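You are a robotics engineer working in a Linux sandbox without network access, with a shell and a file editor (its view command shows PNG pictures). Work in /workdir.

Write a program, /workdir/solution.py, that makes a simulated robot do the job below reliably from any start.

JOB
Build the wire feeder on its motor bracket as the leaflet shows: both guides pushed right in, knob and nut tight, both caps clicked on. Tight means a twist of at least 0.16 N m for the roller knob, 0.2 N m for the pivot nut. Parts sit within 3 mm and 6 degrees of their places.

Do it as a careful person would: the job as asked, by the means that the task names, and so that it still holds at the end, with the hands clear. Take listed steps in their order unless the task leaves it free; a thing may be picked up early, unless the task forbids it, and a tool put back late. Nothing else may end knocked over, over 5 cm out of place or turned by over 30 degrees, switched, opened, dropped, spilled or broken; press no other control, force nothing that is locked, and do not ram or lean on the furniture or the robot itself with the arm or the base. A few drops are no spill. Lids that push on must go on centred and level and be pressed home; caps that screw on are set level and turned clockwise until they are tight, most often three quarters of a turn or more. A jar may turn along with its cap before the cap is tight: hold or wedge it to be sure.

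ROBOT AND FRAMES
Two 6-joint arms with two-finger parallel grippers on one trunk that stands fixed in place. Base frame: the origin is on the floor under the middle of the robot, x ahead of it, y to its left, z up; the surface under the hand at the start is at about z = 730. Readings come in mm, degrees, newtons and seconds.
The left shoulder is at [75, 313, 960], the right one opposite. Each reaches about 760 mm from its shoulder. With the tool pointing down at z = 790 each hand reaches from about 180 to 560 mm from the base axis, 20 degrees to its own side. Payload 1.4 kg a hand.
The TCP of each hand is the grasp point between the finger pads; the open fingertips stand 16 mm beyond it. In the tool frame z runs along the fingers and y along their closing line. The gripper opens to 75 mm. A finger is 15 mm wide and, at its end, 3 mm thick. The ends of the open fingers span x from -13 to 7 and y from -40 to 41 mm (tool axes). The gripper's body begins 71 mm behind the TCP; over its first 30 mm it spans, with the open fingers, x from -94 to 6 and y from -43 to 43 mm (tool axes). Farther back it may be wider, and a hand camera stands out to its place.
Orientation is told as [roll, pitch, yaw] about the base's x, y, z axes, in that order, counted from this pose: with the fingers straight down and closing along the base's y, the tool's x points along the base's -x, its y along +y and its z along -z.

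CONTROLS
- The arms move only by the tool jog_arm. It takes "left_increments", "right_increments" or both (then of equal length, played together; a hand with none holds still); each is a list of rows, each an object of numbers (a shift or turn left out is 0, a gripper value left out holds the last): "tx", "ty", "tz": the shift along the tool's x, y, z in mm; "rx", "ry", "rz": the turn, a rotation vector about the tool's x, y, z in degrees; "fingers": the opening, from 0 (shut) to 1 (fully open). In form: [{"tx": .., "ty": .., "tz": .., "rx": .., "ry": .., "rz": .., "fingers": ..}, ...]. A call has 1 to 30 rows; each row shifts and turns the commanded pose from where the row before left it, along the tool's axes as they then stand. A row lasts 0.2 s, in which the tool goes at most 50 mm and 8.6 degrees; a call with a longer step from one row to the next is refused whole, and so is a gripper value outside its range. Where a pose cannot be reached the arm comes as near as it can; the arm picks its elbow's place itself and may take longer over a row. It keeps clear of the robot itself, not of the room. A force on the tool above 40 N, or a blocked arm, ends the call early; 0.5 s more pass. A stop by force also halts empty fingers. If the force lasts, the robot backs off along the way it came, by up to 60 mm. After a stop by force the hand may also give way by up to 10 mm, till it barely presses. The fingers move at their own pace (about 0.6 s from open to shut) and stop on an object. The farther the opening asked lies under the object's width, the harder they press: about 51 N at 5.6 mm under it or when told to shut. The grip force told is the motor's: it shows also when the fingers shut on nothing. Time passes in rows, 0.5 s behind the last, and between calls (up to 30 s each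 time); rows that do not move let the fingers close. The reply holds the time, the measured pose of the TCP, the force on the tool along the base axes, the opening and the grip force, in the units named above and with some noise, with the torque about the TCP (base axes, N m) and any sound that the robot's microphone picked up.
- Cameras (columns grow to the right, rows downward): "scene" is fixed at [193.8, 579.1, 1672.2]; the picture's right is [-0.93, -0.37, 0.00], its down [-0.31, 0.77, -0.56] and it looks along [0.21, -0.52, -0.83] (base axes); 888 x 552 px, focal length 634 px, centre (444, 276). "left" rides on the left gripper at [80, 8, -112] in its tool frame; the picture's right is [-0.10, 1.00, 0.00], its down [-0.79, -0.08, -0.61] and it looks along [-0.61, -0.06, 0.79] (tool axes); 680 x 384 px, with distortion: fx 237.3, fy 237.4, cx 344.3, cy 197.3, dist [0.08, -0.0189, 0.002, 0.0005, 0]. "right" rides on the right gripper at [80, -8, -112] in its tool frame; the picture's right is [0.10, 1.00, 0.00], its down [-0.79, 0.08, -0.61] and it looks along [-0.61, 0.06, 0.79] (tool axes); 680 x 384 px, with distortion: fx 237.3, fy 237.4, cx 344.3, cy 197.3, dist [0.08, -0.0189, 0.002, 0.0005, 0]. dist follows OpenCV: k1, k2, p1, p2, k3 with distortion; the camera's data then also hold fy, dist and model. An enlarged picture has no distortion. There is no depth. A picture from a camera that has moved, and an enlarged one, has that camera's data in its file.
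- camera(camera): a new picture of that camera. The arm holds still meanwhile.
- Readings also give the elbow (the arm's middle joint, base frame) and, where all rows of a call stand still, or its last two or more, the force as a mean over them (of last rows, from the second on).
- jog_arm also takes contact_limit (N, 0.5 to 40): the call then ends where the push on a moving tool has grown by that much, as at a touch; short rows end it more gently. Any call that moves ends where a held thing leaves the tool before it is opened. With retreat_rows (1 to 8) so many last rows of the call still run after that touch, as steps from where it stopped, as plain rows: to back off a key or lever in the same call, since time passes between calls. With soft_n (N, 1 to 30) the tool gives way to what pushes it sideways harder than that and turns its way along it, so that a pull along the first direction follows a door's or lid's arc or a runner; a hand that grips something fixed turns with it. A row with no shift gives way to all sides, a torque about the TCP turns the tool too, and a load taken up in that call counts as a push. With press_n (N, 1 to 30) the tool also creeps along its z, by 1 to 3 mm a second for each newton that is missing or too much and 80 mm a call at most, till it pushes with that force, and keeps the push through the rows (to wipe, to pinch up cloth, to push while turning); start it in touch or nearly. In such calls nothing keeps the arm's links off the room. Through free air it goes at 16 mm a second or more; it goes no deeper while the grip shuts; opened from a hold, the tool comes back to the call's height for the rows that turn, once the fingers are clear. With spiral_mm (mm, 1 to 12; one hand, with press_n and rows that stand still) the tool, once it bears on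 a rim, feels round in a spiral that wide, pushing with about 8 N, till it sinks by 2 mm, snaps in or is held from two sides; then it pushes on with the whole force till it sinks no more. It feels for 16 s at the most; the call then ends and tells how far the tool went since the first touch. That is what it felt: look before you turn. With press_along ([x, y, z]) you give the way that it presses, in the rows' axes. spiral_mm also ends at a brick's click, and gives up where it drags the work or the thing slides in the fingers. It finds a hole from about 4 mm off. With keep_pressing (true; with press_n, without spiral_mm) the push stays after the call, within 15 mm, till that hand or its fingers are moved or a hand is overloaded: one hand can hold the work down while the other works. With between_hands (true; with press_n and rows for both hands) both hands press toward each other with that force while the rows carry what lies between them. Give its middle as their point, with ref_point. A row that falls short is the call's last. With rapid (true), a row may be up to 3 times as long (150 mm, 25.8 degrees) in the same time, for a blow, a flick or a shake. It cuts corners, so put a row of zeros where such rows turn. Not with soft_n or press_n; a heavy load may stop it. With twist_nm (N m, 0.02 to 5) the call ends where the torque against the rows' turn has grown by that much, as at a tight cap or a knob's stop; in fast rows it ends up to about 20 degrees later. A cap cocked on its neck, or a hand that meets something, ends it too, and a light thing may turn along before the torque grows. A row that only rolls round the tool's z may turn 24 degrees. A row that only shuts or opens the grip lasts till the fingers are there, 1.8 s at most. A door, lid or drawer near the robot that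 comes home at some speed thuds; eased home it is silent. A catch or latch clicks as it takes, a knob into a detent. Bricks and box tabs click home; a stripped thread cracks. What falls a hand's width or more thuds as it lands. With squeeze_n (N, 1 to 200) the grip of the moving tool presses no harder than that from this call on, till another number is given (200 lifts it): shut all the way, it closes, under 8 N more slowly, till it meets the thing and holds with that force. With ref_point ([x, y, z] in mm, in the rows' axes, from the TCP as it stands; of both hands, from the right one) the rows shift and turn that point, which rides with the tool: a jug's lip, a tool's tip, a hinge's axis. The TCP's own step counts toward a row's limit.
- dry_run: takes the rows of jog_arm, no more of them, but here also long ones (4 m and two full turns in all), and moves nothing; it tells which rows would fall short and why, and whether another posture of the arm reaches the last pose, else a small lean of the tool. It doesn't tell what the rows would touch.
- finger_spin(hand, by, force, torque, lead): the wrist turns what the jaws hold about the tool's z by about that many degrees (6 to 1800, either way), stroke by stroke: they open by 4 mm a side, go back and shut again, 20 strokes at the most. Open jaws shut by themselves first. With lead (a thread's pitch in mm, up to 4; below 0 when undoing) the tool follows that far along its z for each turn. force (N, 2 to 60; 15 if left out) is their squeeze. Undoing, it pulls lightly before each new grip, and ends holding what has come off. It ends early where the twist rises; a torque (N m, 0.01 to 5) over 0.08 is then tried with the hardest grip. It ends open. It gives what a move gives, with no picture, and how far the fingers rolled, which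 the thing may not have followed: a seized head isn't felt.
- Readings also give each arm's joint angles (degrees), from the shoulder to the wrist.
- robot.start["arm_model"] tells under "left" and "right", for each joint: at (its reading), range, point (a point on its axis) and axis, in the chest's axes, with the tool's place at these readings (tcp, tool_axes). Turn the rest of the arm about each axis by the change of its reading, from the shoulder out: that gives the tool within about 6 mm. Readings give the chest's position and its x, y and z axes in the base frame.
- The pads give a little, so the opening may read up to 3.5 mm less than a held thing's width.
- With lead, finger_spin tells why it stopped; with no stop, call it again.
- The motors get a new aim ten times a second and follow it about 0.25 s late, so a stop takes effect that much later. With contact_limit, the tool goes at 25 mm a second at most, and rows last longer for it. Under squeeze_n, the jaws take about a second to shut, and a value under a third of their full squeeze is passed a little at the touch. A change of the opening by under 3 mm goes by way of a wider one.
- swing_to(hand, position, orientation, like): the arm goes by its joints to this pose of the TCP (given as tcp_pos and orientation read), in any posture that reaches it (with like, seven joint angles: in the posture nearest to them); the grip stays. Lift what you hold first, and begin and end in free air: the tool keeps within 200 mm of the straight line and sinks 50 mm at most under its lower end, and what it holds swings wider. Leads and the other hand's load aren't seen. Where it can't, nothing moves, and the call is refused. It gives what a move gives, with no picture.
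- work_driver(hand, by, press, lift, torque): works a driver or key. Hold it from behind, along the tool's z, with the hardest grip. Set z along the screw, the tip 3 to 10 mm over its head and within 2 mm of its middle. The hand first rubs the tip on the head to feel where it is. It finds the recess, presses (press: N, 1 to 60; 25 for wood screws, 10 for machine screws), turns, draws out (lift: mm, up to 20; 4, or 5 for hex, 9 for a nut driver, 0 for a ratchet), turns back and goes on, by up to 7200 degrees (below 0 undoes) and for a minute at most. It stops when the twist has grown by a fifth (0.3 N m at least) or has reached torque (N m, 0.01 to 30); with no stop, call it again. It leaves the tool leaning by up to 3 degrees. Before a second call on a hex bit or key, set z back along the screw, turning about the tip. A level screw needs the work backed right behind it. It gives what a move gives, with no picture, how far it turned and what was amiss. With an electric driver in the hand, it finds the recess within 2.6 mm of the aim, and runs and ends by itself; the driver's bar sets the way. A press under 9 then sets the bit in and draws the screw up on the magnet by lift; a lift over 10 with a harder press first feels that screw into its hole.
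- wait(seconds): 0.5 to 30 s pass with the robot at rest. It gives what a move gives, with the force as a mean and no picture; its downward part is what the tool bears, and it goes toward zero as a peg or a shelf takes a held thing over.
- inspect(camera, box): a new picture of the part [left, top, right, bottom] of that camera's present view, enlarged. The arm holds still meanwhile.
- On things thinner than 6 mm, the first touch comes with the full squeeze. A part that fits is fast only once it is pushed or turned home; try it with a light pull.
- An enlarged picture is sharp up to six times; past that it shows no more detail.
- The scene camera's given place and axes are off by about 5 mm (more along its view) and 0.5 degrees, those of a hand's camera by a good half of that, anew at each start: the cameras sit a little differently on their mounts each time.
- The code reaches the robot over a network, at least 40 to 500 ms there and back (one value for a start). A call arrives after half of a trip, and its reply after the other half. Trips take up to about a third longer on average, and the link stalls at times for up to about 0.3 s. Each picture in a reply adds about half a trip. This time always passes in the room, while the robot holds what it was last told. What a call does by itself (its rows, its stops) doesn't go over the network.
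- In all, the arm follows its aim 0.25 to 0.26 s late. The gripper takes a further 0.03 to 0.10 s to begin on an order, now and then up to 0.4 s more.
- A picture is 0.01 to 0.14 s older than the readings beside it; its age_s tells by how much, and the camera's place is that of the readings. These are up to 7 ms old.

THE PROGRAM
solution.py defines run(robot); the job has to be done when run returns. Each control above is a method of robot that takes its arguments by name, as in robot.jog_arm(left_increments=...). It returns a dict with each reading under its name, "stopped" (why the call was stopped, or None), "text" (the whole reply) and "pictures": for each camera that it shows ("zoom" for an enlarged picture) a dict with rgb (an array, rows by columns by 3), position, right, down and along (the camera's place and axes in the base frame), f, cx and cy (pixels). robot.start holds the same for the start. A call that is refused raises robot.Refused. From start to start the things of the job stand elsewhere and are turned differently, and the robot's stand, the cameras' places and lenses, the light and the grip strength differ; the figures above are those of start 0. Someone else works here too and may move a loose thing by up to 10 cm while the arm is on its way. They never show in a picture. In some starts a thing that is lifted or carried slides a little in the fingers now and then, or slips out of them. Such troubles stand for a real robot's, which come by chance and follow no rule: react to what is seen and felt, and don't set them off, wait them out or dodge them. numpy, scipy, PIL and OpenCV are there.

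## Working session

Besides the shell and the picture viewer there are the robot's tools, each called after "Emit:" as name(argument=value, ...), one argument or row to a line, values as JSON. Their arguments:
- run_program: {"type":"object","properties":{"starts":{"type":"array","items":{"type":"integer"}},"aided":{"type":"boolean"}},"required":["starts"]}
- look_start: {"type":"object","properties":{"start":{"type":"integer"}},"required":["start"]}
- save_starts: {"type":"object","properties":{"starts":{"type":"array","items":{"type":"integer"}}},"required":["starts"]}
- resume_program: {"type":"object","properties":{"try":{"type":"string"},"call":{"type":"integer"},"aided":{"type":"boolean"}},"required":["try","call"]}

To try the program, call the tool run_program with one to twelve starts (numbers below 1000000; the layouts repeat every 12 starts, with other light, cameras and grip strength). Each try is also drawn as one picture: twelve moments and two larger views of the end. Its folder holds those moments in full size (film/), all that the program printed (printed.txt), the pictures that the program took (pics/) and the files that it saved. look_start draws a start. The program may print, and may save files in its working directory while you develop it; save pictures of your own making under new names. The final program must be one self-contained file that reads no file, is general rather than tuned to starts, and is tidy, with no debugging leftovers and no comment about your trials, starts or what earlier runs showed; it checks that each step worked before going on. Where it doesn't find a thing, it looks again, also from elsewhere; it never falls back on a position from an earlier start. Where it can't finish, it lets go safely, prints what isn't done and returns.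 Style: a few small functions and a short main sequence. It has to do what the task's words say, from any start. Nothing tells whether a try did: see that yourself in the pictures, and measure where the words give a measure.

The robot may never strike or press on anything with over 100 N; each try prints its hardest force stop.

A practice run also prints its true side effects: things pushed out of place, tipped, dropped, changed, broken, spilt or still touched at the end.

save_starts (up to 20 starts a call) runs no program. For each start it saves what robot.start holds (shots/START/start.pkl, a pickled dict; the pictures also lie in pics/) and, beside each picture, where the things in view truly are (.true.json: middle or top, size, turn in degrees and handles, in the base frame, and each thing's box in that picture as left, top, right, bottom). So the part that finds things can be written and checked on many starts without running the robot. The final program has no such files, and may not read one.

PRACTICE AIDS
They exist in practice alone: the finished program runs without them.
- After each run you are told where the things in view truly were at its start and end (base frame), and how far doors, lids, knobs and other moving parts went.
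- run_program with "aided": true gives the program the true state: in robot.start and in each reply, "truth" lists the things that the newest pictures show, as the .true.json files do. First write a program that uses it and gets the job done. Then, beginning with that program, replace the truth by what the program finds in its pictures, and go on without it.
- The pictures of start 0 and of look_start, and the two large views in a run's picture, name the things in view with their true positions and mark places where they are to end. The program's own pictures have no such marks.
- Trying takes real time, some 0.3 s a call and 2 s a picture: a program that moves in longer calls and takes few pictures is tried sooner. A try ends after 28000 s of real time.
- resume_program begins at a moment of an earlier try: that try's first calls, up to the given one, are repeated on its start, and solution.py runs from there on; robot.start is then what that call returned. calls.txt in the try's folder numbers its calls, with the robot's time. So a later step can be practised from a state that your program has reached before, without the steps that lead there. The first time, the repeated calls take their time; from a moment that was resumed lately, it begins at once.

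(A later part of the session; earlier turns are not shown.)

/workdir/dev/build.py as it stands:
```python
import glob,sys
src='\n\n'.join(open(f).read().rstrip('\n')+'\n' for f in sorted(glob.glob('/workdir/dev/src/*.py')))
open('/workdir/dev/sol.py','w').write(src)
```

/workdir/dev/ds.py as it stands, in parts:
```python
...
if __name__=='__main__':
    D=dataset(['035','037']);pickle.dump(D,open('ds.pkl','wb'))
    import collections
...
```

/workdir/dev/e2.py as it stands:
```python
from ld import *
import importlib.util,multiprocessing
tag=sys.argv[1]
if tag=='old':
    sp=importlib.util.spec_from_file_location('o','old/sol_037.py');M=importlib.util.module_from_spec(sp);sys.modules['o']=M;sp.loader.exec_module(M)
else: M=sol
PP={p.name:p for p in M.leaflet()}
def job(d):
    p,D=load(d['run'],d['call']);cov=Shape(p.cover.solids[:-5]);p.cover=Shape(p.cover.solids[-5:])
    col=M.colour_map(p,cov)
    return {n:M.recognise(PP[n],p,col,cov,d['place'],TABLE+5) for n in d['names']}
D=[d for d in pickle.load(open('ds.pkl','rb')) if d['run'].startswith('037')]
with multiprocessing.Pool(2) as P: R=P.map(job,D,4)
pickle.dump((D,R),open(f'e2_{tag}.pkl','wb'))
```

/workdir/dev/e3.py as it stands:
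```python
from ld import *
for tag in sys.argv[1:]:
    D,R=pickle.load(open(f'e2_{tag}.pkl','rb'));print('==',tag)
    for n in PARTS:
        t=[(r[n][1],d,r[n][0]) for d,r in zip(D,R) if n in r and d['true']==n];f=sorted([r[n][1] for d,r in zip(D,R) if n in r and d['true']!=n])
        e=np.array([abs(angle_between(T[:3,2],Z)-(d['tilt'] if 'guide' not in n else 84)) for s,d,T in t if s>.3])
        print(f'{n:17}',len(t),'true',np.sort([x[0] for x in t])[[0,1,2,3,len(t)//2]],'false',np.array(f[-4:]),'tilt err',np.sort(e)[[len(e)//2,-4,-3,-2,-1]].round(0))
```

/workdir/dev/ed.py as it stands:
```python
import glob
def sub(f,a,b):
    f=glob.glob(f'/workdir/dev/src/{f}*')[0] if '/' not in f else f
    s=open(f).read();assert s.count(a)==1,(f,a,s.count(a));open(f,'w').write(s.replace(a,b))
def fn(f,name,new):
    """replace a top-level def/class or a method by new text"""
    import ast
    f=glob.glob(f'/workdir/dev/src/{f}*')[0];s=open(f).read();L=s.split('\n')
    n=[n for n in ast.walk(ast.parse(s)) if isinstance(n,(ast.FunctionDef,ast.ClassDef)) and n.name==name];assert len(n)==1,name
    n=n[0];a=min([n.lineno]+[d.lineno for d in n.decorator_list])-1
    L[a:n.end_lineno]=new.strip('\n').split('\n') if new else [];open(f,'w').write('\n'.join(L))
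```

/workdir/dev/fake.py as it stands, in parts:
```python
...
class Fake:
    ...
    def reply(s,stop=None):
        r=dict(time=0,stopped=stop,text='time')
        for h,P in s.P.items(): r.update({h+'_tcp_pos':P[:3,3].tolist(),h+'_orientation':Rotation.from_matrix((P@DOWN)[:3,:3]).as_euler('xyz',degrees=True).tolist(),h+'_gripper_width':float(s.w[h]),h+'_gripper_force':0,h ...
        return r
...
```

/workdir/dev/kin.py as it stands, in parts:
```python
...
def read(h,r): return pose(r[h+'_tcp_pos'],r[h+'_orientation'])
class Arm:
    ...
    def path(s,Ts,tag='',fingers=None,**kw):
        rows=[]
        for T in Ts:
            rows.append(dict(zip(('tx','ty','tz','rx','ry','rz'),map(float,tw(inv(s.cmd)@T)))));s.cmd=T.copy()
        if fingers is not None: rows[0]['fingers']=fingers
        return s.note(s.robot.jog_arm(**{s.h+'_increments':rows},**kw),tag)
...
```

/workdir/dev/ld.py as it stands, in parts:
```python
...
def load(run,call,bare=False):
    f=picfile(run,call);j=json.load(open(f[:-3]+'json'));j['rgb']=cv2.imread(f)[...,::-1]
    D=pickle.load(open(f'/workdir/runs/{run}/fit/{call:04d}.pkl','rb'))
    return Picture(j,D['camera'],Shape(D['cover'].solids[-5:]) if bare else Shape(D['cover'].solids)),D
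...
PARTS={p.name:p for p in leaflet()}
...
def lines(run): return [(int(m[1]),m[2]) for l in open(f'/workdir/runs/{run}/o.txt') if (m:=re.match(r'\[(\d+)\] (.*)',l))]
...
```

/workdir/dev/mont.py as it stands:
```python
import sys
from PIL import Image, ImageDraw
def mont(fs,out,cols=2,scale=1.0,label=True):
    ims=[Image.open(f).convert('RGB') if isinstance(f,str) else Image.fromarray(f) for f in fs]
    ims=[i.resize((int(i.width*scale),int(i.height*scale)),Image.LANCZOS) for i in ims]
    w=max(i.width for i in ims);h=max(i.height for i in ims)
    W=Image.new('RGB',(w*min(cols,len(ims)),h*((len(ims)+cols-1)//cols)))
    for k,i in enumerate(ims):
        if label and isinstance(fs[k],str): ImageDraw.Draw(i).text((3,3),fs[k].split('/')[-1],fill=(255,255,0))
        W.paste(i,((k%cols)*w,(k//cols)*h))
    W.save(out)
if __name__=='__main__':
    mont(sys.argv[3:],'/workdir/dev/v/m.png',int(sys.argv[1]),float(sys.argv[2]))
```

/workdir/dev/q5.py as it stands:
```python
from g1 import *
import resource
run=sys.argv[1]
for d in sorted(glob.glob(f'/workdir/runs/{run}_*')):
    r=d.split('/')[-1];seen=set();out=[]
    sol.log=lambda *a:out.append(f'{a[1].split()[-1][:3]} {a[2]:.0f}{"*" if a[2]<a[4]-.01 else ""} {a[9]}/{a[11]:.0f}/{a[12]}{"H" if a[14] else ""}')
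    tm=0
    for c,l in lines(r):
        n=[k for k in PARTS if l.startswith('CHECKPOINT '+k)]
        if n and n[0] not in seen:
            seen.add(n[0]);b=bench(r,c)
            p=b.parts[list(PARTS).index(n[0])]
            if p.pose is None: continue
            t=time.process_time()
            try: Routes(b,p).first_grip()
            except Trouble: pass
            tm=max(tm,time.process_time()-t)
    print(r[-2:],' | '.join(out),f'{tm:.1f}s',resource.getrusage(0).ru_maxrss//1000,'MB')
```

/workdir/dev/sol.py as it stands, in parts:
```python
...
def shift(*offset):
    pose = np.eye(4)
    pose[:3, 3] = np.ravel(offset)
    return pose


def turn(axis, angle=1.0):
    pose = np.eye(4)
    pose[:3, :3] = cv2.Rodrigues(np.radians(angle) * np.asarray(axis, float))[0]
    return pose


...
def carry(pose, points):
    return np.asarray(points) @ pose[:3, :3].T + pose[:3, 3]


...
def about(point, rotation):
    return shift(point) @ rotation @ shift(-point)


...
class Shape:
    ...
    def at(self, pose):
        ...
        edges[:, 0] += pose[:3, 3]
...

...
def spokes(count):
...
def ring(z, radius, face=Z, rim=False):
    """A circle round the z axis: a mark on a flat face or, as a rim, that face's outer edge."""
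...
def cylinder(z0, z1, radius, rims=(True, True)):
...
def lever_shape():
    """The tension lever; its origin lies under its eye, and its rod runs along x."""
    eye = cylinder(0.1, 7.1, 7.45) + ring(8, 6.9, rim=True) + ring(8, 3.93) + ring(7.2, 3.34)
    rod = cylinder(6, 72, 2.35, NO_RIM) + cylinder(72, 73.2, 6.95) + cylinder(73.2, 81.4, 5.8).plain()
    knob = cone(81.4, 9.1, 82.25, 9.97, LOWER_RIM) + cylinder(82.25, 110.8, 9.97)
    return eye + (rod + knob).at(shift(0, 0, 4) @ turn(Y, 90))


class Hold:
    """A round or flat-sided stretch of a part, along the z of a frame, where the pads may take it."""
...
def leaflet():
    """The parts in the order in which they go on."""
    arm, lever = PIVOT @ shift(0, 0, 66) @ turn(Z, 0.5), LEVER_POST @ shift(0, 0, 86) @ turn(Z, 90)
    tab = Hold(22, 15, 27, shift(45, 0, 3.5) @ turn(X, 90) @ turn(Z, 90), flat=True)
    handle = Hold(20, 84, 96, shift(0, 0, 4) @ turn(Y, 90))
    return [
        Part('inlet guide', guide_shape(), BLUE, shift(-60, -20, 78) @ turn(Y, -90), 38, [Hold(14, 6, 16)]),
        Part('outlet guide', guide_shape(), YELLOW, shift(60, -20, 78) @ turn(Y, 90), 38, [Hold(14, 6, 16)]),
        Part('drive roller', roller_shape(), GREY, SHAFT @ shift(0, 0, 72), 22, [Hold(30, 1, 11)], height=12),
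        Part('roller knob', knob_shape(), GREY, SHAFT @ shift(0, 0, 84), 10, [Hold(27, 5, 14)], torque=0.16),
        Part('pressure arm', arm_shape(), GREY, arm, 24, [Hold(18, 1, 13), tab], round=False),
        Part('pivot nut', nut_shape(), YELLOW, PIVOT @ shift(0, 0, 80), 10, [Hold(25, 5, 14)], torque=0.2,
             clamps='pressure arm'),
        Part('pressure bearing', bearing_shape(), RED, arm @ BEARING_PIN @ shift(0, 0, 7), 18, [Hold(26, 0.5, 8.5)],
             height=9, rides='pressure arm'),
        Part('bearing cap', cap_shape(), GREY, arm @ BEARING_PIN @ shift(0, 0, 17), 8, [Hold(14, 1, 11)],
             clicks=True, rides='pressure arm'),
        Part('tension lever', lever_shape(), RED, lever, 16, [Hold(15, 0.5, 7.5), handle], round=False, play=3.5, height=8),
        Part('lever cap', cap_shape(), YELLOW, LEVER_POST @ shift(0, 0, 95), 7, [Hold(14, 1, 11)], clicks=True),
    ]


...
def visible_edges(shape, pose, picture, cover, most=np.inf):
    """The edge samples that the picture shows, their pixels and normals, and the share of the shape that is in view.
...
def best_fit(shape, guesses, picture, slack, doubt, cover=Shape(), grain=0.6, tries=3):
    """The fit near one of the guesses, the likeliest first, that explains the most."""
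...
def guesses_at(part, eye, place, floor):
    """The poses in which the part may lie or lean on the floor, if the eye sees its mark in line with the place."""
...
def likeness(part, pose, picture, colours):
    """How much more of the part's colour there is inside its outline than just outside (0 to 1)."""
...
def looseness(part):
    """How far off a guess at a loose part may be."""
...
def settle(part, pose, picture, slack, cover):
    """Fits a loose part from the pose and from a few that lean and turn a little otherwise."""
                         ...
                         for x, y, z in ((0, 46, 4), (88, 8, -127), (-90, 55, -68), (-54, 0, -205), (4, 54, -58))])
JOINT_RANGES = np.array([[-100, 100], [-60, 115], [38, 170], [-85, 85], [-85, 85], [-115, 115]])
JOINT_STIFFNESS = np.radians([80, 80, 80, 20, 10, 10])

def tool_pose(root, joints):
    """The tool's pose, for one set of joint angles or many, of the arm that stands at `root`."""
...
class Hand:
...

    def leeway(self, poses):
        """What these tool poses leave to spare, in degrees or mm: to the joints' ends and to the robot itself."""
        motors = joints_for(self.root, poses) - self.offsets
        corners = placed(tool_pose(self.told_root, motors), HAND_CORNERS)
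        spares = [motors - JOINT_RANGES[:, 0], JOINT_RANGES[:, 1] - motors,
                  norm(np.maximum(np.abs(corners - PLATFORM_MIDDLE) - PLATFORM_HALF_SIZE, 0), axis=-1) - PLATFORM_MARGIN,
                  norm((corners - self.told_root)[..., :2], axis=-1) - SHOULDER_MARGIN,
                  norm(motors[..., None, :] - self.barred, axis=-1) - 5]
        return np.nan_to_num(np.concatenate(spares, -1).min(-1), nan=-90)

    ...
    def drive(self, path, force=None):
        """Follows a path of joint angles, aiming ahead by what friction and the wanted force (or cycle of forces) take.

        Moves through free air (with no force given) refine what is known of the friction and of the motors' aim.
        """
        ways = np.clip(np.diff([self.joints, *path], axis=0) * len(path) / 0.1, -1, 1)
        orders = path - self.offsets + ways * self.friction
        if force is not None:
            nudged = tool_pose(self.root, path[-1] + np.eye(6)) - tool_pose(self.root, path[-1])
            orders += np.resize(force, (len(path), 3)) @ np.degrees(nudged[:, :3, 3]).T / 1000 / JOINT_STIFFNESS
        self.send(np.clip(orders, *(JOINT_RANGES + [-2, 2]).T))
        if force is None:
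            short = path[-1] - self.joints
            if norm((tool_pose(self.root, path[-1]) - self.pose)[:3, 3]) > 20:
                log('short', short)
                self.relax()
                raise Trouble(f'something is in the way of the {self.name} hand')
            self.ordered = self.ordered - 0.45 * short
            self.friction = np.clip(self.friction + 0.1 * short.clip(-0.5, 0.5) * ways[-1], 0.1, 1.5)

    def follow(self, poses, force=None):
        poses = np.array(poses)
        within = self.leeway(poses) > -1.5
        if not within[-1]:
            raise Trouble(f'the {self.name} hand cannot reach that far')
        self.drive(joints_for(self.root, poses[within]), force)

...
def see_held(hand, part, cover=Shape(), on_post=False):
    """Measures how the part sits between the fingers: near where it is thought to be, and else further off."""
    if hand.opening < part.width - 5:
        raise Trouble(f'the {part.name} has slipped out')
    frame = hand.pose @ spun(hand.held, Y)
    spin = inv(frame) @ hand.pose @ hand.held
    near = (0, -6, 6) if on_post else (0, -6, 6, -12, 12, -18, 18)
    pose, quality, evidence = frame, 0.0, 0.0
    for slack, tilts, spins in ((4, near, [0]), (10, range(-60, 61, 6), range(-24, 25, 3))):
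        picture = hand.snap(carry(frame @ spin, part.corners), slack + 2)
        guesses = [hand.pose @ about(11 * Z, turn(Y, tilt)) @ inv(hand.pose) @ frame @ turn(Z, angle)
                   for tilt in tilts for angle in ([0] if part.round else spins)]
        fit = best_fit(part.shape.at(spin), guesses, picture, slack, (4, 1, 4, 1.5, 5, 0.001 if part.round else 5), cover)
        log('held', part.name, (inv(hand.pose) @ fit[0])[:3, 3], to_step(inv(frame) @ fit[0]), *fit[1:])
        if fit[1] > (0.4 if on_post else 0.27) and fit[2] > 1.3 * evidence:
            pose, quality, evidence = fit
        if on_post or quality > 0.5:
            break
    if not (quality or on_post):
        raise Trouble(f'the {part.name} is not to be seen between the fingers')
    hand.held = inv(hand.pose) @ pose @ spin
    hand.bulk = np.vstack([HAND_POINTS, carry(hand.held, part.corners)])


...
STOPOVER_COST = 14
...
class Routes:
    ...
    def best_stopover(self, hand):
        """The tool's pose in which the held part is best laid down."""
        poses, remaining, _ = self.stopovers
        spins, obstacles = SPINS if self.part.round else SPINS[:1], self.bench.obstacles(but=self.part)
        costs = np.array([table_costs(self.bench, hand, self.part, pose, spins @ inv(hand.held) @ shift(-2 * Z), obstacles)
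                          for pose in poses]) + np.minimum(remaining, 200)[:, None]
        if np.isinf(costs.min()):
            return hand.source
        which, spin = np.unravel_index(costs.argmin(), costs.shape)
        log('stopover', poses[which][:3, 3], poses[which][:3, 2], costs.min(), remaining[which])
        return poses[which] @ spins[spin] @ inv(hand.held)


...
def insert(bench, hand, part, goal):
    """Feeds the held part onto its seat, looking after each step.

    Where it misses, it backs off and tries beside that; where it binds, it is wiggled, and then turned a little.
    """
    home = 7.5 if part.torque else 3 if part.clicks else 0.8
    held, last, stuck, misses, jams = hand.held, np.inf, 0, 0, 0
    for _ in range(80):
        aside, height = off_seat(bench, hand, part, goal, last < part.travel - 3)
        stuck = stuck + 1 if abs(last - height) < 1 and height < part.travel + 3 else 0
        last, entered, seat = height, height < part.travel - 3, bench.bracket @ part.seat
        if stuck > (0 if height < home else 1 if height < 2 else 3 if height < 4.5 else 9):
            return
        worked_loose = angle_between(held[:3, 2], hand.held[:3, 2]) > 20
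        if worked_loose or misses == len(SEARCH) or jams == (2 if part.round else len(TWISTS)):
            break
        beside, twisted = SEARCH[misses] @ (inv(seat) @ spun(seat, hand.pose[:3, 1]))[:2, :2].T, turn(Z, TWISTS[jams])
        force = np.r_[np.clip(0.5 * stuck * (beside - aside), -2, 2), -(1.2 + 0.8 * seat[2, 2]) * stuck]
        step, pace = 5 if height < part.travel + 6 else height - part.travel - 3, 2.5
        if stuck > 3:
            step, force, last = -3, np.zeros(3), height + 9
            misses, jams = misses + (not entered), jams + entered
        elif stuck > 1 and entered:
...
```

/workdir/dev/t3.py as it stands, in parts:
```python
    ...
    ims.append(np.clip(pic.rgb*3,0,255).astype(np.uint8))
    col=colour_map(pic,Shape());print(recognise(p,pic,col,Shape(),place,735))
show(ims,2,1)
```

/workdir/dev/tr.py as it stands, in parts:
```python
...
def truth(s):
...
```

```bash
cd /workdir/dev; python3 -c "
import pickle
s=pickle.load(open('/workdir/shots/0/start.pkl','rb'));m=s['arm_model']['left']
print(m['range'])"; python3 mont.py 3 0.7 ../runs/040_start53/fit/{0880,0887,0889,0894,0904,0909}.jpg; python3 - <<'EOF'
import sys;sys.path.insert(0,'/workdir/dev')
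import tr
for l in range(12):
    t=tr.truth(l)['tension lever'];print(l,{k:t[k] for k in t if k in('centre','yaw','tilt','size')})
EOF
grep -h "loose tension" ../runs/035_start29/o.txt | cut -c1-120
```

```text
[[-148.0, 173.0], [-88.0, 118.0], [0.0, 0.0], [2.0, 175.0], [-88.0, 88.0], [2.0, 178.0], [-118.0, 118.0]]
0 {'centre': [601.0, -149.0, 738.0], 'size': [20.0, 118.0, 20.0], 'yaw': -140.0, 'tilt': 12}
1 {'centre': [285.0, -379.0, 738.0], 'size': [20.0, 118.0, 20.0], 'yaw': 5.0, 'tilt': 12}
2 {'centre': [249.0, -405.0, 738.0], 'size': [20.0, 118.0, 20.0], 'yaw': -161.0, 'tilt': 12}
3 {'centre': [281.0, -234.0, 742.0], 'size': [20.0, 118.0, 20.0], 'yaw': 143.0, 'tilt': 4}
4 {'centre': [284.0, -346.0, 738.0], 'size': [20.0, 118.0, 20.0], 'yaw': -7.0, 'tilt': 12}
5 {'centre': [587.0, -197.0, 742.0], 'size': [20.0, 118.0, 20.0], 'yaw': -74.0, 'tilt': 2}
6 {'centre': [563.0, -206.0, 738.0], 'size': [20.0, 118.0, 20.0], 'yaw': 80.0, 'tilt': 12}
7 {'centre': [261.0, -154.0, 738.0], 'size': [20.0, 118.0, 20.0], 'yaw': -3.0, 'tilt': 12}
8 {'centre': [470.0, -173.0, 744.0], 'size': [20.0, 118.0, 20.0], 'yaw': -39.0, 'tilt': 4}
9 {'centre': [455.0, -227.0, 738.0], 'size': [20.0, 118.0, 20.0], 'yaw': 84.0, 'tilt': 12}
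10 {'centre': [224.0, -131.0, 738.0], 'size': [20.0, 118.0, 20.0], 'yaw': 104.0, 'tilt': 12}
11 {'centre': [602.0, -294.0, 748.0], 'size': [20.0, 118.0, 20.0], 'yaw': 121.0, 'tilt': 12}
[927] loose tension lever [ 542.13 -212.53  738.44] [ 0.04 -0.    1.  ] moved [ 1.3   1.08 -1.07] 0.53
[1000] loose tension lever [ 538.47 -213.06  738.45] [ 0.04 -0.    1.  ] moved [ 1.23 -0.83 -2.34] 0.53
```

View /workdir/dev/v/m.png

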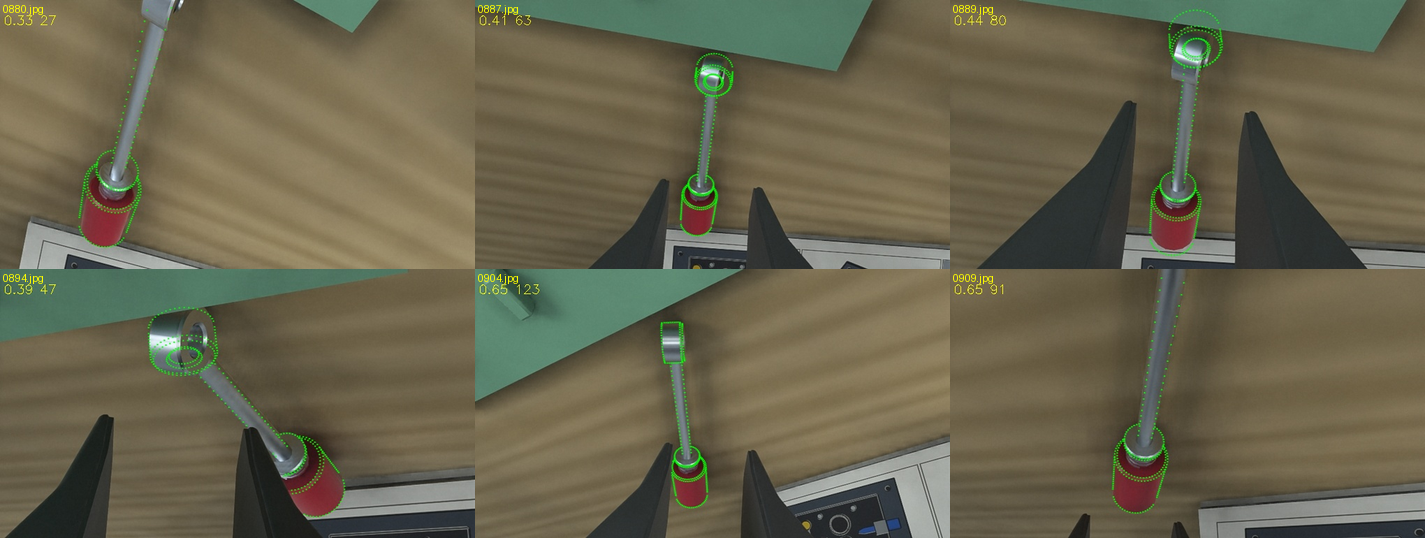

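```bash
cd /workdir/dev; cp sol.py old/sol_040.py; cat > p3.py <<'EOF'
from ed import *
fn('37_','recognise','''
def lookalikes(part, pose):
    """Groups of poses with much the same outline as this one: a small part leaning any way, or a long one rolled."""
    angles = np.arange(15, 180, 15)[:6 if part.height else None]
    if not part.round:
        return [[pose @ about(part.middle, turn(X, 1.7 * angle))] for angle in angles]
    return [[shift(carry(pose, part.middle)) @ turn(axis, angle) @ shift(-part.middle) for axis in spokes(24)]
            for angle in angles if part.size < 40]


def recognise(part, picture, colours, cover, place, floor, hints=()):
    """The pose in which the part fits best at a blob or near a hint, and how sure that is (0 to 1)."""
    def rated(pose, quality, evidence):
        to_camera = inv(picture.camera)
        afloat = max(0, abs(carry(pose, part.corners)[:, 2].min() - floor) - 10)
        share = visible_edges(part.shape, to_camera @ pose, picture, (cover + picture.cover).at(to_camera))[3]
        likely = likeness(part, pose, picture, colours) * np.exp(-(afloat / 12) ** 2)
        return pose, likely * quality * min(1, share + 0.3, evidence / 20), likely * evidence

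    def best_of(fits):
        return max(itertools.starmap(rated, fits), key=lambda fit: fit[2])[:2]

    guesses, doubt = list(guesses_at(part, picture.camera[:3, 3], place, floor)), looseness(part)
    fits = [best_fit(part.shape, guesses, picture, 12 + part.size / 6, doubt, cover, 0.5 + part.size / 100, 5)]
    if fits[0][1] > 0.15:
        fits.append(settle(part, fits[0][0], picture, 5, cover))
    fits += [settle(part, hint, picture, 12, cover) for hint in hints]
    pose, sure = best_of(fits)
    if 0.12 < sure < 0.6:
        others = [best_fit(part.shape, group, picture, 5, doubt, cover, tries=1) for group in lookalikes(part, pose)]
        pose, sure = best_of(fits + others)
    return pose, sure
''')
sub('40_','''JOINT_RANGES = np.array([[-100, 100], [-60, 115], [38, 170], [-85, 85], [-85, 85], [-115, 115]])
''','''JOINT_RANGES = np.array([[-102, 102], [-62, 117], [22, 172], [-87, 87], [-87, 87], [-117, 117]])
JOINT_MARGINS = np.array([2, 2, 16, 2, 2, 2])
''')
sub('40_','''    def leeway(self, poses):''','''    def leeway(self, poses, margins=JOINT_MARGINS):''')
sub('40_','''spares = [motors - JOINT_RANGES[:, 0], JOINT_RANGES[:, 1] - motors,''','''spares = [motors - JOINT_RANGES[:, 0] - margins, JOINT_RANGES[:, 1] - motors - np.minimum(margins, 2),''')
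sub('40_','np.clip(orders, *(JOINT_RANGES + [-2, 2]).T)','np.clip(orders, *JOINT_RANGES.T)')
sub('40_','within = self.leeway(poses) > -1.5','within = self.leeway(poses, margins=0) > -1.5')
sub('40_','''            self.ordered = self.ordered - 0.45 * short
            self.friction = np.clip(self.friction + 0.1 * short.clip(-0.5, 0.5) * ways[-1], 0.1, 1.5)
''','''            if norm(self.reply[f'{self.name}_force']) < 10:
                self.ordered = self.ordered - 0.45 * short
                self.friction = np.clip(self.friction + 0.1 * short.clip(-0.5, 0.5) * ways[-1], 0.1, 1.5)
''')
EOF
python3 p3.py; python3 build.py; python3 - <<'EOF'
s=open('/workdir/dev/e2.py').read().replace("sol_037","sol_040").replace("if d['run'].startswith('037')","if d['run'].startswith('040')").replace("D=[d for","import time;t0=time.time()\nD=[d for")+"\nprint(tag,len(D),time.time()-t0)\n"
open('/workdir/dev/e2.py','w').write(s)
s=open('/workdir/dev/ds.py').read().replace("['035','037']","['037','040']");open('/workdir/dev/ds.py','w').write(s)
EOF
python3 ds.py | head -1; python3 t3.py | grep float; (python3 e2.py old; python3 e2.py new; python3 e3.py old new) > e.txt 2>&1 &
./rg 040_start52 755 800 '\] bracket\|swing\|\] off\|at grip' | cut -c1-135 | head -34;  ./rg 040_start55 455 500 '\] bracket\|swing\|\] off' | cut -c1-135 | head -40
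```

```text
1007 Counter({('blob', False): 533, ('blob', True): 255, ('loose', True): 218, ('loose', False): 1})
       [  0.  ,   0.  ,   0.  ,   1.  ]]), np.float64(0.622477907680078))
       [  0.  ,   0.  ,   0.  ,   1.  ]]), np.float64(0.6426339585243345))
[757] blob [ 379.9 -254.43 744. ] [('bearing cap', 0.82)]
[757] plan bearing cap 21.49 direct 21.49 here 1.72 1 spin 180 tilt 37.50 3 hold 0
[760] loose bearing cap [ 387.82 -253.99 737.68] [-1. 0.01 0.03] moved [-0.39 0.06 -0.44] 0.71
[760] plan bearing cap 17.05 direct 17.05 here 1.73 1 spin 180 tilt 37.50 3 hold 0
[762] near [-0.27 3.88 4.14] 0.13
[762] TROUBLE the bearing cap has moved
[762] CHECKPOINT bearing cap t 1300.70 cpu 123.26
[762] plan bearing cap 24.94 direct 24.94 here 1.73 1 spin 180 tilt 37.50 3 hold 0
[765] loose bearing cap [ 371.14 -245.86 752.24] [ 0.25 -0.28 0.93] moved [-16.68 8.14 14.56] 0.00
[765] TROUBLE the bearing cap is not where it was
[765] CHECKPOINT bearing cap t 1316.00 cpu 134.41
[769] blob [ 461.66 -239.71 744. ] [('bearing cap', 0.78)]
[769] plan bearing cap 23.92 direct 23.92 here 2.03 1 spin 180 tilt 37.50 3 hold 0
[772] loose bearing cap [ 472.7 -238.53 737.38] [-0.99 0.11 0.02] moved [0.41 0.79 0.78] 0.72
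[772] plan bearing cap 21.07 direct 21.07 here 2.03 1 spin 180 tilt 37.50 3 hold 0
[774] near [-1.23 0.5 0.65] 0.74
[778] closed 13.00 51.40
[780] held bearing cap [-4.1 -0.07 16.97] [ 1.66 -0.07 0.14 0.08 1.32 0. ] 0.81 53.17
[780] seat cost 9.14
[783] held bearing cap [-3.9 -0.01 17.12] [-0.25 0.06 -0.01 0.01 1.24 -0. ] 0.92 64.68
[786] held bearing cap [-3.87 0.01 17.29] [-0.12 0.02 -0.13 0.07 0.65 -0. ] 0.89 59.34
[789] held bearing cap [-3.39 0.05 17.89] [-0.73 0.04 -0.24 0.11 4.03 -0.02] 0.87 52.31
[792] held bearing cap [-3.65 0.08 17.92] [ 0.21 0.03 -0.15 0.13 -1.08 0. ] 0.84 44.91
[795] held bearing cap [-3.74 0.09 17.79] [ 0.14 0.01 0.07 0.07 -0.75 0. ] 0.81 41.89
[798] held bearing cap [-3.67 0.1 17.57] [ 0.06 0.01 0.22 0.06 -0.34 0. ] 0.80 40.61
[458] loose pressure arm [613.18 387.71 728.07] [ 0.01 -0. 1. ] moved [-0.71 -3.02 -0.87] 0.63
[458] plan pressure arm 18.74 direct inf here -6.08 0 spin 180 tilt -90.00 3 hold 1
[460] near [ 0.17 -0.45 0.84] 0.63
[462] at grip [ 0.56 -0.59 -0.61 0.16 0.05 -0.09]
[463] closed 21.10 51.90
[465] held pressure arm [ 16.25 -49.17 22.51] [ 4.21 -4.14 -5.62 -0.15 -18.34 0.79] 0.22 23.49
[466] held pressure arm [ 15.8 -49.34 23.33] [ 4.66 -4.31 -6.43 0.07 -18.29 1.02] 0.21 24.40
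[466] TROUBLE the pressure arm is not to be seen between the fingers
[466] CHECKPOINT pressure arm t 618.20 cpu 70.28
[466] stopover [377.5 229.3 740. ] [0. 0. 1.] 23.86 23.56
[467] SAID ['stopped in row 1 (left hand): the held thing left the tool; the commanded pose is now the measured one']
[467] TROUBLE stopped in row 1 (left hand): the held thing left the tool; the commanded pose is now the measured one
[467] CHECKPOINT pressure arm t 624.60 cpu 74.49
[474] blob [476.94 451.81 744. ] [('bearing cap', 0.0)]
[475] blob [476.94 451.81 744. ] [('pressure arm', 0.0)]
[476] blob [552.52 374.83 744. ] [('bearing cap', 0.08)]
[477] blob [552.52 374.83 744. ] [('pressure arm', 0.64)]
[477] plan pressure arm 26.14 direct inf here -0.65 0 spin 180 tilt -90.00 3 hold 1
[480] loose pressure arm [520.3 406.06 753.08] [ 0.54 0.84 -0.02] moved [-86.83 10.85 25.82] 0.00
[480] TROUBLE the pressure arm is not where it was
[480] CHECKPOINT pressure arm t 649.50 cpu 82.50
[484] blob [472.85 453.57 744. ] [('bearing cap', 0.0)]
[485] blob [472.85 453.57 744. ] [('pressure arm', 0.0)]
[486] blob [599.68 354.76 744. ] [('bearing cap', 0.09)]
[487] blob [599.68 354.76 744. ] [('pressure arm', 0.7)]
[487] plan pressure arm 33.82 direct inf here 7.21 0 spin 165 tilt -30.00 4 hold 0
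[490] loose pressure arm [650.98 385.03 729.05] [ 0.01 -0. 1. ] moved [1.84 0.33 1.9 ] 0.51
[490] plan pressure arm 30.24 direct inf here 4.59 0 spin 165 tilt -30.00 4 hold 0
[492] near [0.21 0.05 0.17] 0.68
[494] at grip [-4.87 -0.22 -3.06 0.08 -0.35 -0.08]
[495] at grip [ 0.41 -0.76 1.04 0.08 -0.25 0.1 ]
[496] at grip [-0.49 0.45 -0.09 -0.12 0.25 -0.08]
[497] closed 17.50 52.00
[499] held pressure arm [ 5.7 -0.27 18.77] [-0.78 -0.27 0.73 0.07 0.12 -2.68] 0.71 287.08
[499] seat cost inf
[499] stopover [435.3 264.5 740. ] [-0. -0. 1.] 25.68 23.76
```

```bash
cd /workdir/dev; cat > t4.py <<'EOF'
from ld import *
for d in sorted(glob.glob('/workdir/runs/03[0-7]_*')+glob.glob('/workdir/runs/04*')):
    r=d.split('/')[-1];p=None
    if not os.path.exists(d+'/jog.txt'): continue
    J=[json.loads(l) for l in open(d+'/jog.txt')];cl=None
    B=np.array(tr.truth(int(r.split('start')[1].split('_')[0])%12)['feed motor bracket']['centre'])
    for c,l in lines(r):
        if l.startswith('CHECKPOINT'): p=' '.join(l.split()[1:3])
        if l.startswith('closed'): cl=c
        if cl and l.startswith('TROUBLE') and ('left the tool' in l or 'slipped' in l):
            j=[j for j in J if j[0]<=c][-1];root=np.array([60,300*(1 if j[1]=='left' else -1),960.]);P=tool_pose(root,np.array(j[6]))[:3,3]
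            print(r,p,'calls after closing',c-cl,'height',round(P[2]-730),'from bracket',round(norm((P-B)[:2])));cl=None
EOF
python3 t4.py; sleep 420; cat e.txt
```

```text
034_start6 pivot nut calls after closing 3 height 143 from bracket 170
035_start29 outlet guide calls after closing 1 height 58 from bracket 181
035_start30 tension lever calls after closing 1 height 49 from bracket 246
037_start41 pressure arm calls after closing 3 height 148 from bracket 334
037_start41 pressure arm calls after closing 1 height 53 from bracket 423
037_start41 pivot nut calls after closing 3 height 142 from bracket 139
037_start47 tension lever calls after closing 4 height 76 from bracket 309
040_start49 outlet guide calls after closing 3 height 142 from bracket 249
040_start55 pressure arm calls after closing 4 height 46 from bracket 412
old 513 240.5278046131134
```

```bash
cd /workdir/dev; sleep 120; cat e.txt | cut -c1-150
```

```text
old 513 240.5278046131134
new 513 294.8627631664276
== old
inlet guide       24 true [0.54 0.59 0.63 0.73 0.78] false [] tilt err [ 1.  3.  4. 22. 22.]
outlet guide      27 true [0.05 0.4  0.42 0.5  0.62] false [0.19 0.19 0.19 0.23] tilt err [ 1.  6. 10. 11. 15.]
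drive roller      25 true [0.68 0.7  0.71 0.73 0.78] false [0.24 0.25 0.25 0.26] tilt err [1. 2. 2. 2. 2.]
roller knob       25 true [0.19 0.27 0.36 0.52 0.58] false [0.35 0.37 0.38 0.45] tilt err [ 1.  5.  7. 11. 42.]
pressure arm      29 true [0.   0.07 0.17 0.17 0.56] false [0.13 0.15 0.18 0.24] tilt err [  1.   2.   2.   2. 171.]
pivot nut         23 true [0.55 0.55 0.57 0.6  0.69] false [0.15 0.28 0.36 0.37] tilt err [1. 2. 2. 2. 2.]
pressure bearing  26 true [0.61 0.67 0.7  0.72 0.81] false [0.11 0.14 0.17 0.2 ] tilt err [1. 1. 1. 1. 1.]
bearing cap       22 true [0.69 0.71 0.73 0.78 0.83] false [0.36 0.37 0.4  0.44] tilt err [ 1.  2.  2. 22. 24.]
tension lever     21 true [0.41 0.56 0.58 0.59 0.68] false [0.   0.04 0.05 0.72] tilt err [ 1. 56. 67. 78. 93.]
lever cap         22 true [0.68 0.74 0.76 0.78 0.83] false [0.3  0.41 0.42 0.44] tilt err [1. 1. 1. 1. 1.]
== new
inlet guide       24 true [0.54 0.59 0.63 0.73 0.78] false [] tilt err [ 1.  3.  4. 22. 22.]
outlet guide      27 true [0.05 0.4  0.42 0.5  0.62] false [0.19 0.19 0.19 0.23] tilt err [ 1.  6. 10. 11. 15.]
drive roller      25 true [0.68 0.7  0.71 0.73 0.78] false [0.24 0.25 0.25 0.4 ] tilt err [1. 2. 2. 2. 2.]
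roller knob       25 true [0.46 0.52 0.53 0.53 0.59] false [0.38 0.39 0.4  0.44] tilt err [ 1.  3.  5.  7. 11.]
pressure arm      29 true [0.   0.07 0.17 0.17 0.56] false [0.13 0.17 0.18 0.24] tilt err [  1.   2.   2.   2. 171.]
pivot nut         23 true [0.55 0.55 0.57 0.6  0.69] false [0.15 0.3  0.36 0.37] tilt err [1. 2. 2. 2. 2.]
pressure bearing  26 true [0.61 0.67 0.7  0.72 0.81] false [0.11 0.16 0.16 0.2 ] tilt err [1. 1. 1. 1. 1.]
bearing cap       22 true [0.69 0.71 0.73 0.78 0.83] false [0.35 0.37 0.4  0.44] tilt err [ 1.  2.  2. 22. 24.]
tension lever     21 true [0.54 0.56 0.58 0.62 0.68] false [0.   0.04 0.05 0.72] tilt err [  1.  78.  93. 113. 157.]
lever cap         22 true [0.68 0.74 0.76 0.78 0.83] false [0.38 0.41 0.42 0.44] tilt err [1. 1. 1. 1. 1.]
```

```bash
cd /workdir/dev; cat > t5.py <<'EOF'
from ld import *
import collections
A=collections.defaultdict(list)
for d in sorted(sum((glob.glob(f'/workdir/runs/{a}_*') for a in sys.argv[1:]),[])):
    r=d.split('/')[-1];p=None;H=[]
    for c,l in lines(r):
        if l.startswith('CHECKPOINT'):
            if H:
                idle=max([len(list(g)) for k,g in itertools.groupby(np.array(H)>PARTS[p].travel+1) if k] or [0]);A[p].append((len(H),idle,r[-2:]))
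            p=([k for k in PARTS if k in l] or [None])[0];H=[]
        if l.startswith('off '): H.append(float(l.split(']')[1].split()[0]))
for p,v in A.items(): print(f'{p:17}','median',np.median([x[0] for x in v]),'longest',[(a,c) for a,b,c in sorted(v)[-5:]],'idle',sorted(x[1] for x in v)[-5:])
EOF
python3 t5.py 037 040
```

```text
inlet guide       median 13.5 longest [(17, '59'), (18, '41'), (18, '40'), (19, '48'), (23, '39')] idle [5, 5, 7, 7, 9]
outlet guide      median 15.0 longest [(20, '54'), (21, '38'), (21, '46'), (28, '50'), (34, '49')] idle [4, 5, 6, 7, 10]
drive roller      median 9.0 longest [(9, '40'), (9, '53'), (13, '43'), (15, '38'), (15, '57')] idle [3, 3, 3, 3, 6]
roller knob       median 5.0 longest [(6, '55'), (6, '48'), (6, '53'), (7, '41'), (80, '58')] idle [3, 3, 3, 3, 80]
pressure arm      median 9.0 longest [(10, '44'), (11, '42'), (11, '38'), (12, '40'), (14, '41')] idle [2, 3, 3, 3, 4]
pivot nut         median 5.0 longest [(8, '50'), (8, '56'), (10, '36'), (13, '59'), (14, '40')] idle [3, 4, 4, 6, 6]
pressure bearing  median 8.5 longest [(10, '53'), (10, '46'), (16, '45'), (18, '54'), (21, '37')] idle [3, 3, 3, 3, 4]
bearing cap       median 5.5 longest [(6, '54'), (7, '42'), (8, '52'), (10, '53'), (27, '44')] idle [2, 3, 3, 5, 19]
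tension lever     median 7.5 longest [(11, '54'), (12, '37'), (13, '42'), (13, '51'), (15, '46')] idle [2, 2, 2, 2, 2]
lever cap         median 5.0 longest [(6, '45'), (6, '53'), (6, '54'), (6, '55'), (7, '49')] idle [2, 2, 2, 2, 4]
```

```bash
cd /workdir/dev; cat > p4.py <<'EOF'
from ed import *
sub('20_','''    eye = cylinder(0.1, 7.1, 7.45) + ring(8, 6.9, rim=True) + ring(8, 3.93) + ring(7.2, 3.34)
''','''    face = ring(8, 6.9, rim=True) + ring(8, 3.93) + ring(7.2, 3.34)
    eye = cylinder(0.1, 7.1, 7.45) + face + ring(0, 3.93, -Z) + ring(0.8, 3.34, -Z)
''')
sub('20_','Hold(22, 15, 27,','Hold(22.5, 15, 27,')
sub('20_','[Hold(18, 1, 13), tab]','[Hold(18.8, 1, 13), tab]')
sub('55_','''        if fit[1] > (0.4 if on_post else 0.27) and fit[2] > 1.3 * evidence:''','''        if fit[1] > least and fit[2] > 1.3 * evidence:''')
sub('55_','''    pose, quality, evidence = frame, 0.0, 0.0
''','''    least = 0.4 if on_post else 0.48 if hand.opening > part.width - 0.5 else 0.27
    pose, quality, evidence = frame, 0.0, 0.0
''')
sub('55_','''    """Measures how the part sits between the fingers: near where it is thought to be, and else further off."""
''','''    """Measures how the part sits between the fingers: near where it is thought to be, and else further off.

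    Fingers that stand wider than they should may hold it askew, so then only a good fit counts.
    """
''')
sub('70_','''    held, last, stuck, misses, jams = hand.held, np.inf, 0, 0, 0
    for _ in range(80):
''','''    held, last, outside, stuck, misses, jams = hand.held, np.inf, 0, 0, 0, 0
    for _ in range(64):
''')
sub('70_','''        last, entered, seat = height,''','''        outside = outside + 1 if height > part.travel + 1 else 0
        last, entered, seat = height,''')
sub('70_','if worked_loose or misses','if worked_loose or outside > 16 or misses')
sub('60_','''                          for pose in poses]) + np.minimum(remaining, 200)[:, None]
''','''                          for pose in poses]) + np.minimum(remaining, 200)[:, None]
        costs[0] += STOPOVER_COST
''')
sub('60_','''"""The tool's pose in which the held part is best laid down."""''','''"""The tool's pose in which the held part is best laid down; a free spot is better than where it came from."""''')
EOF
python3 p4.py; python3 build.py; python3 q5.py 040 | cut -c1-200
```

```text
48 gui 10 0/-105/5 | gui 22* 180/75/2 | rol 8 30/-30/4 | kno 4 45/0/1 | arm 7 0/-8/3 | nut 4 90/-15/2 | bea 16 270/-30/5 | cap 5 0/0/2 | lev 28* 15/-105/3H | cap 6 0/0/2 6.1s 188 MB
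49 gui 5 180/68/4 | gui 5 180/68/4 | rol 5 30/8/3 | kno 3 30/0/1 | arm 17 195/-45/4 | nut 5 330/-22/2 | bea 12 75/0/5 | cap 5 315/0/2 | lev 14* 0/-82/0H | cap 4 0/0/2 6.0s 199 MB
50 gui 5 180/68/4 | gui 5 180/68/4 | rol 10 300/-38/4 | kno 3 315/0/1 | arm 27* 0/22/2 | nut 4 195/-15/2 | bea 12 330/0/5 | cap 5 30/0/2 | lev 8 0/8/3 | cap 4 270/0/2 3.0s 219 MB
51 gui 7 180/75/4 | gui 18 0/-120/3 | rol 5 30/0/2 | kno 5 0/8/2 | arm 6 0/0/3 | nut 4 255/-15/2 | bea 11 225/8/5 | cap 5 345/0/2 | lev 9 150/8/3 0.6s 243 MB
52 gui 21* 0/-90/0 | gui 3 0/-82/2 | rol 5 165/0/2 | kno 3 75/0/1 | arm 6 0/-8/3 | nut 5 255/-22/2 | bea 17 165/15/5 | cap 50* 0/135/0 | lev 6 0/0/3 | cap 4 165/0/2 16.8s 311 MB
53 gui 8 180/68/4 | gui 5 180/68/4 | rol 12 255/-45/4 | kno 5 345/0/1 | arm 11 165/15/4 | nut 5 135/-22/2 | bea 18 345/-15/5 | cap 8 60/-15/3 | lev 71* 90/-128/3H | cap 5 0/0/2 17.7s 378 MB
54 gui 4 180/75/4 | gui 11 180/90/5 | rol 7 0/-22/3 | kno 5 345/-15/2 | arm 16 15/-8/3 | nut 5 255/-22/2 | bea 13 60/0/5 | cap 5 15/-8/3 | lev 31* 210/-30/5 | cap 5 240/0/2 6.1s 378 MB
55 gui 5 180/75/4 | gui 3 0/-82/2 | rol 7 0/-45/2 | kno 5 0/-15/2 | arm 22* 180/-90/3H | nut 6 15/-30/2 | bea 47* 0/-30/5 | cap 9 45/-22/4 | lev 8 0/-8/3 | cap 5 0/0/2 9.9s 378 MB
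56 gui 4 180/75/4 | gui 10 0/-98/3 | rol 5 270/0/2 | kno 3 75/0/1 | arm 7 345/-8/3 | nut 5 345/-22/2 | bea 12 255/0/5 | cap 5 0/0/2 | lev 7 0/-8/3 | cap 5 0/0/2 0.6s 378 MB
57 gui 5 180/68/4 | gui 3 0/-90/2 | rol 7 300/-15/3 | kno 3 75/0/1 | arm 7 165/-8/3 | nut 7 240/-30/2 | bea 17 135/8/5 | cap 5 30/0/2 | lev 16* 180/90/4H | cap 4 0/0/2 6.0s 378 MB
58 gui 4 180/75/4 | gui 3 0/-82/2 | rol 6 270/8/3 | kno 6 180/30/4 0.3s 378 MB
59 gui 27* 0/-135/5 | gui 6 0/-98/2 | rol 5 0/-15/3 | kno 4 315/0/1 | arm 8 345/-8/3 | nut 11 285/-45/2 | bea 37* 255/-30/5 | cap 5 0/0/2 | lev 19* 180/75/2H | cap 4 0/0/2 10.0s 378 MB
```

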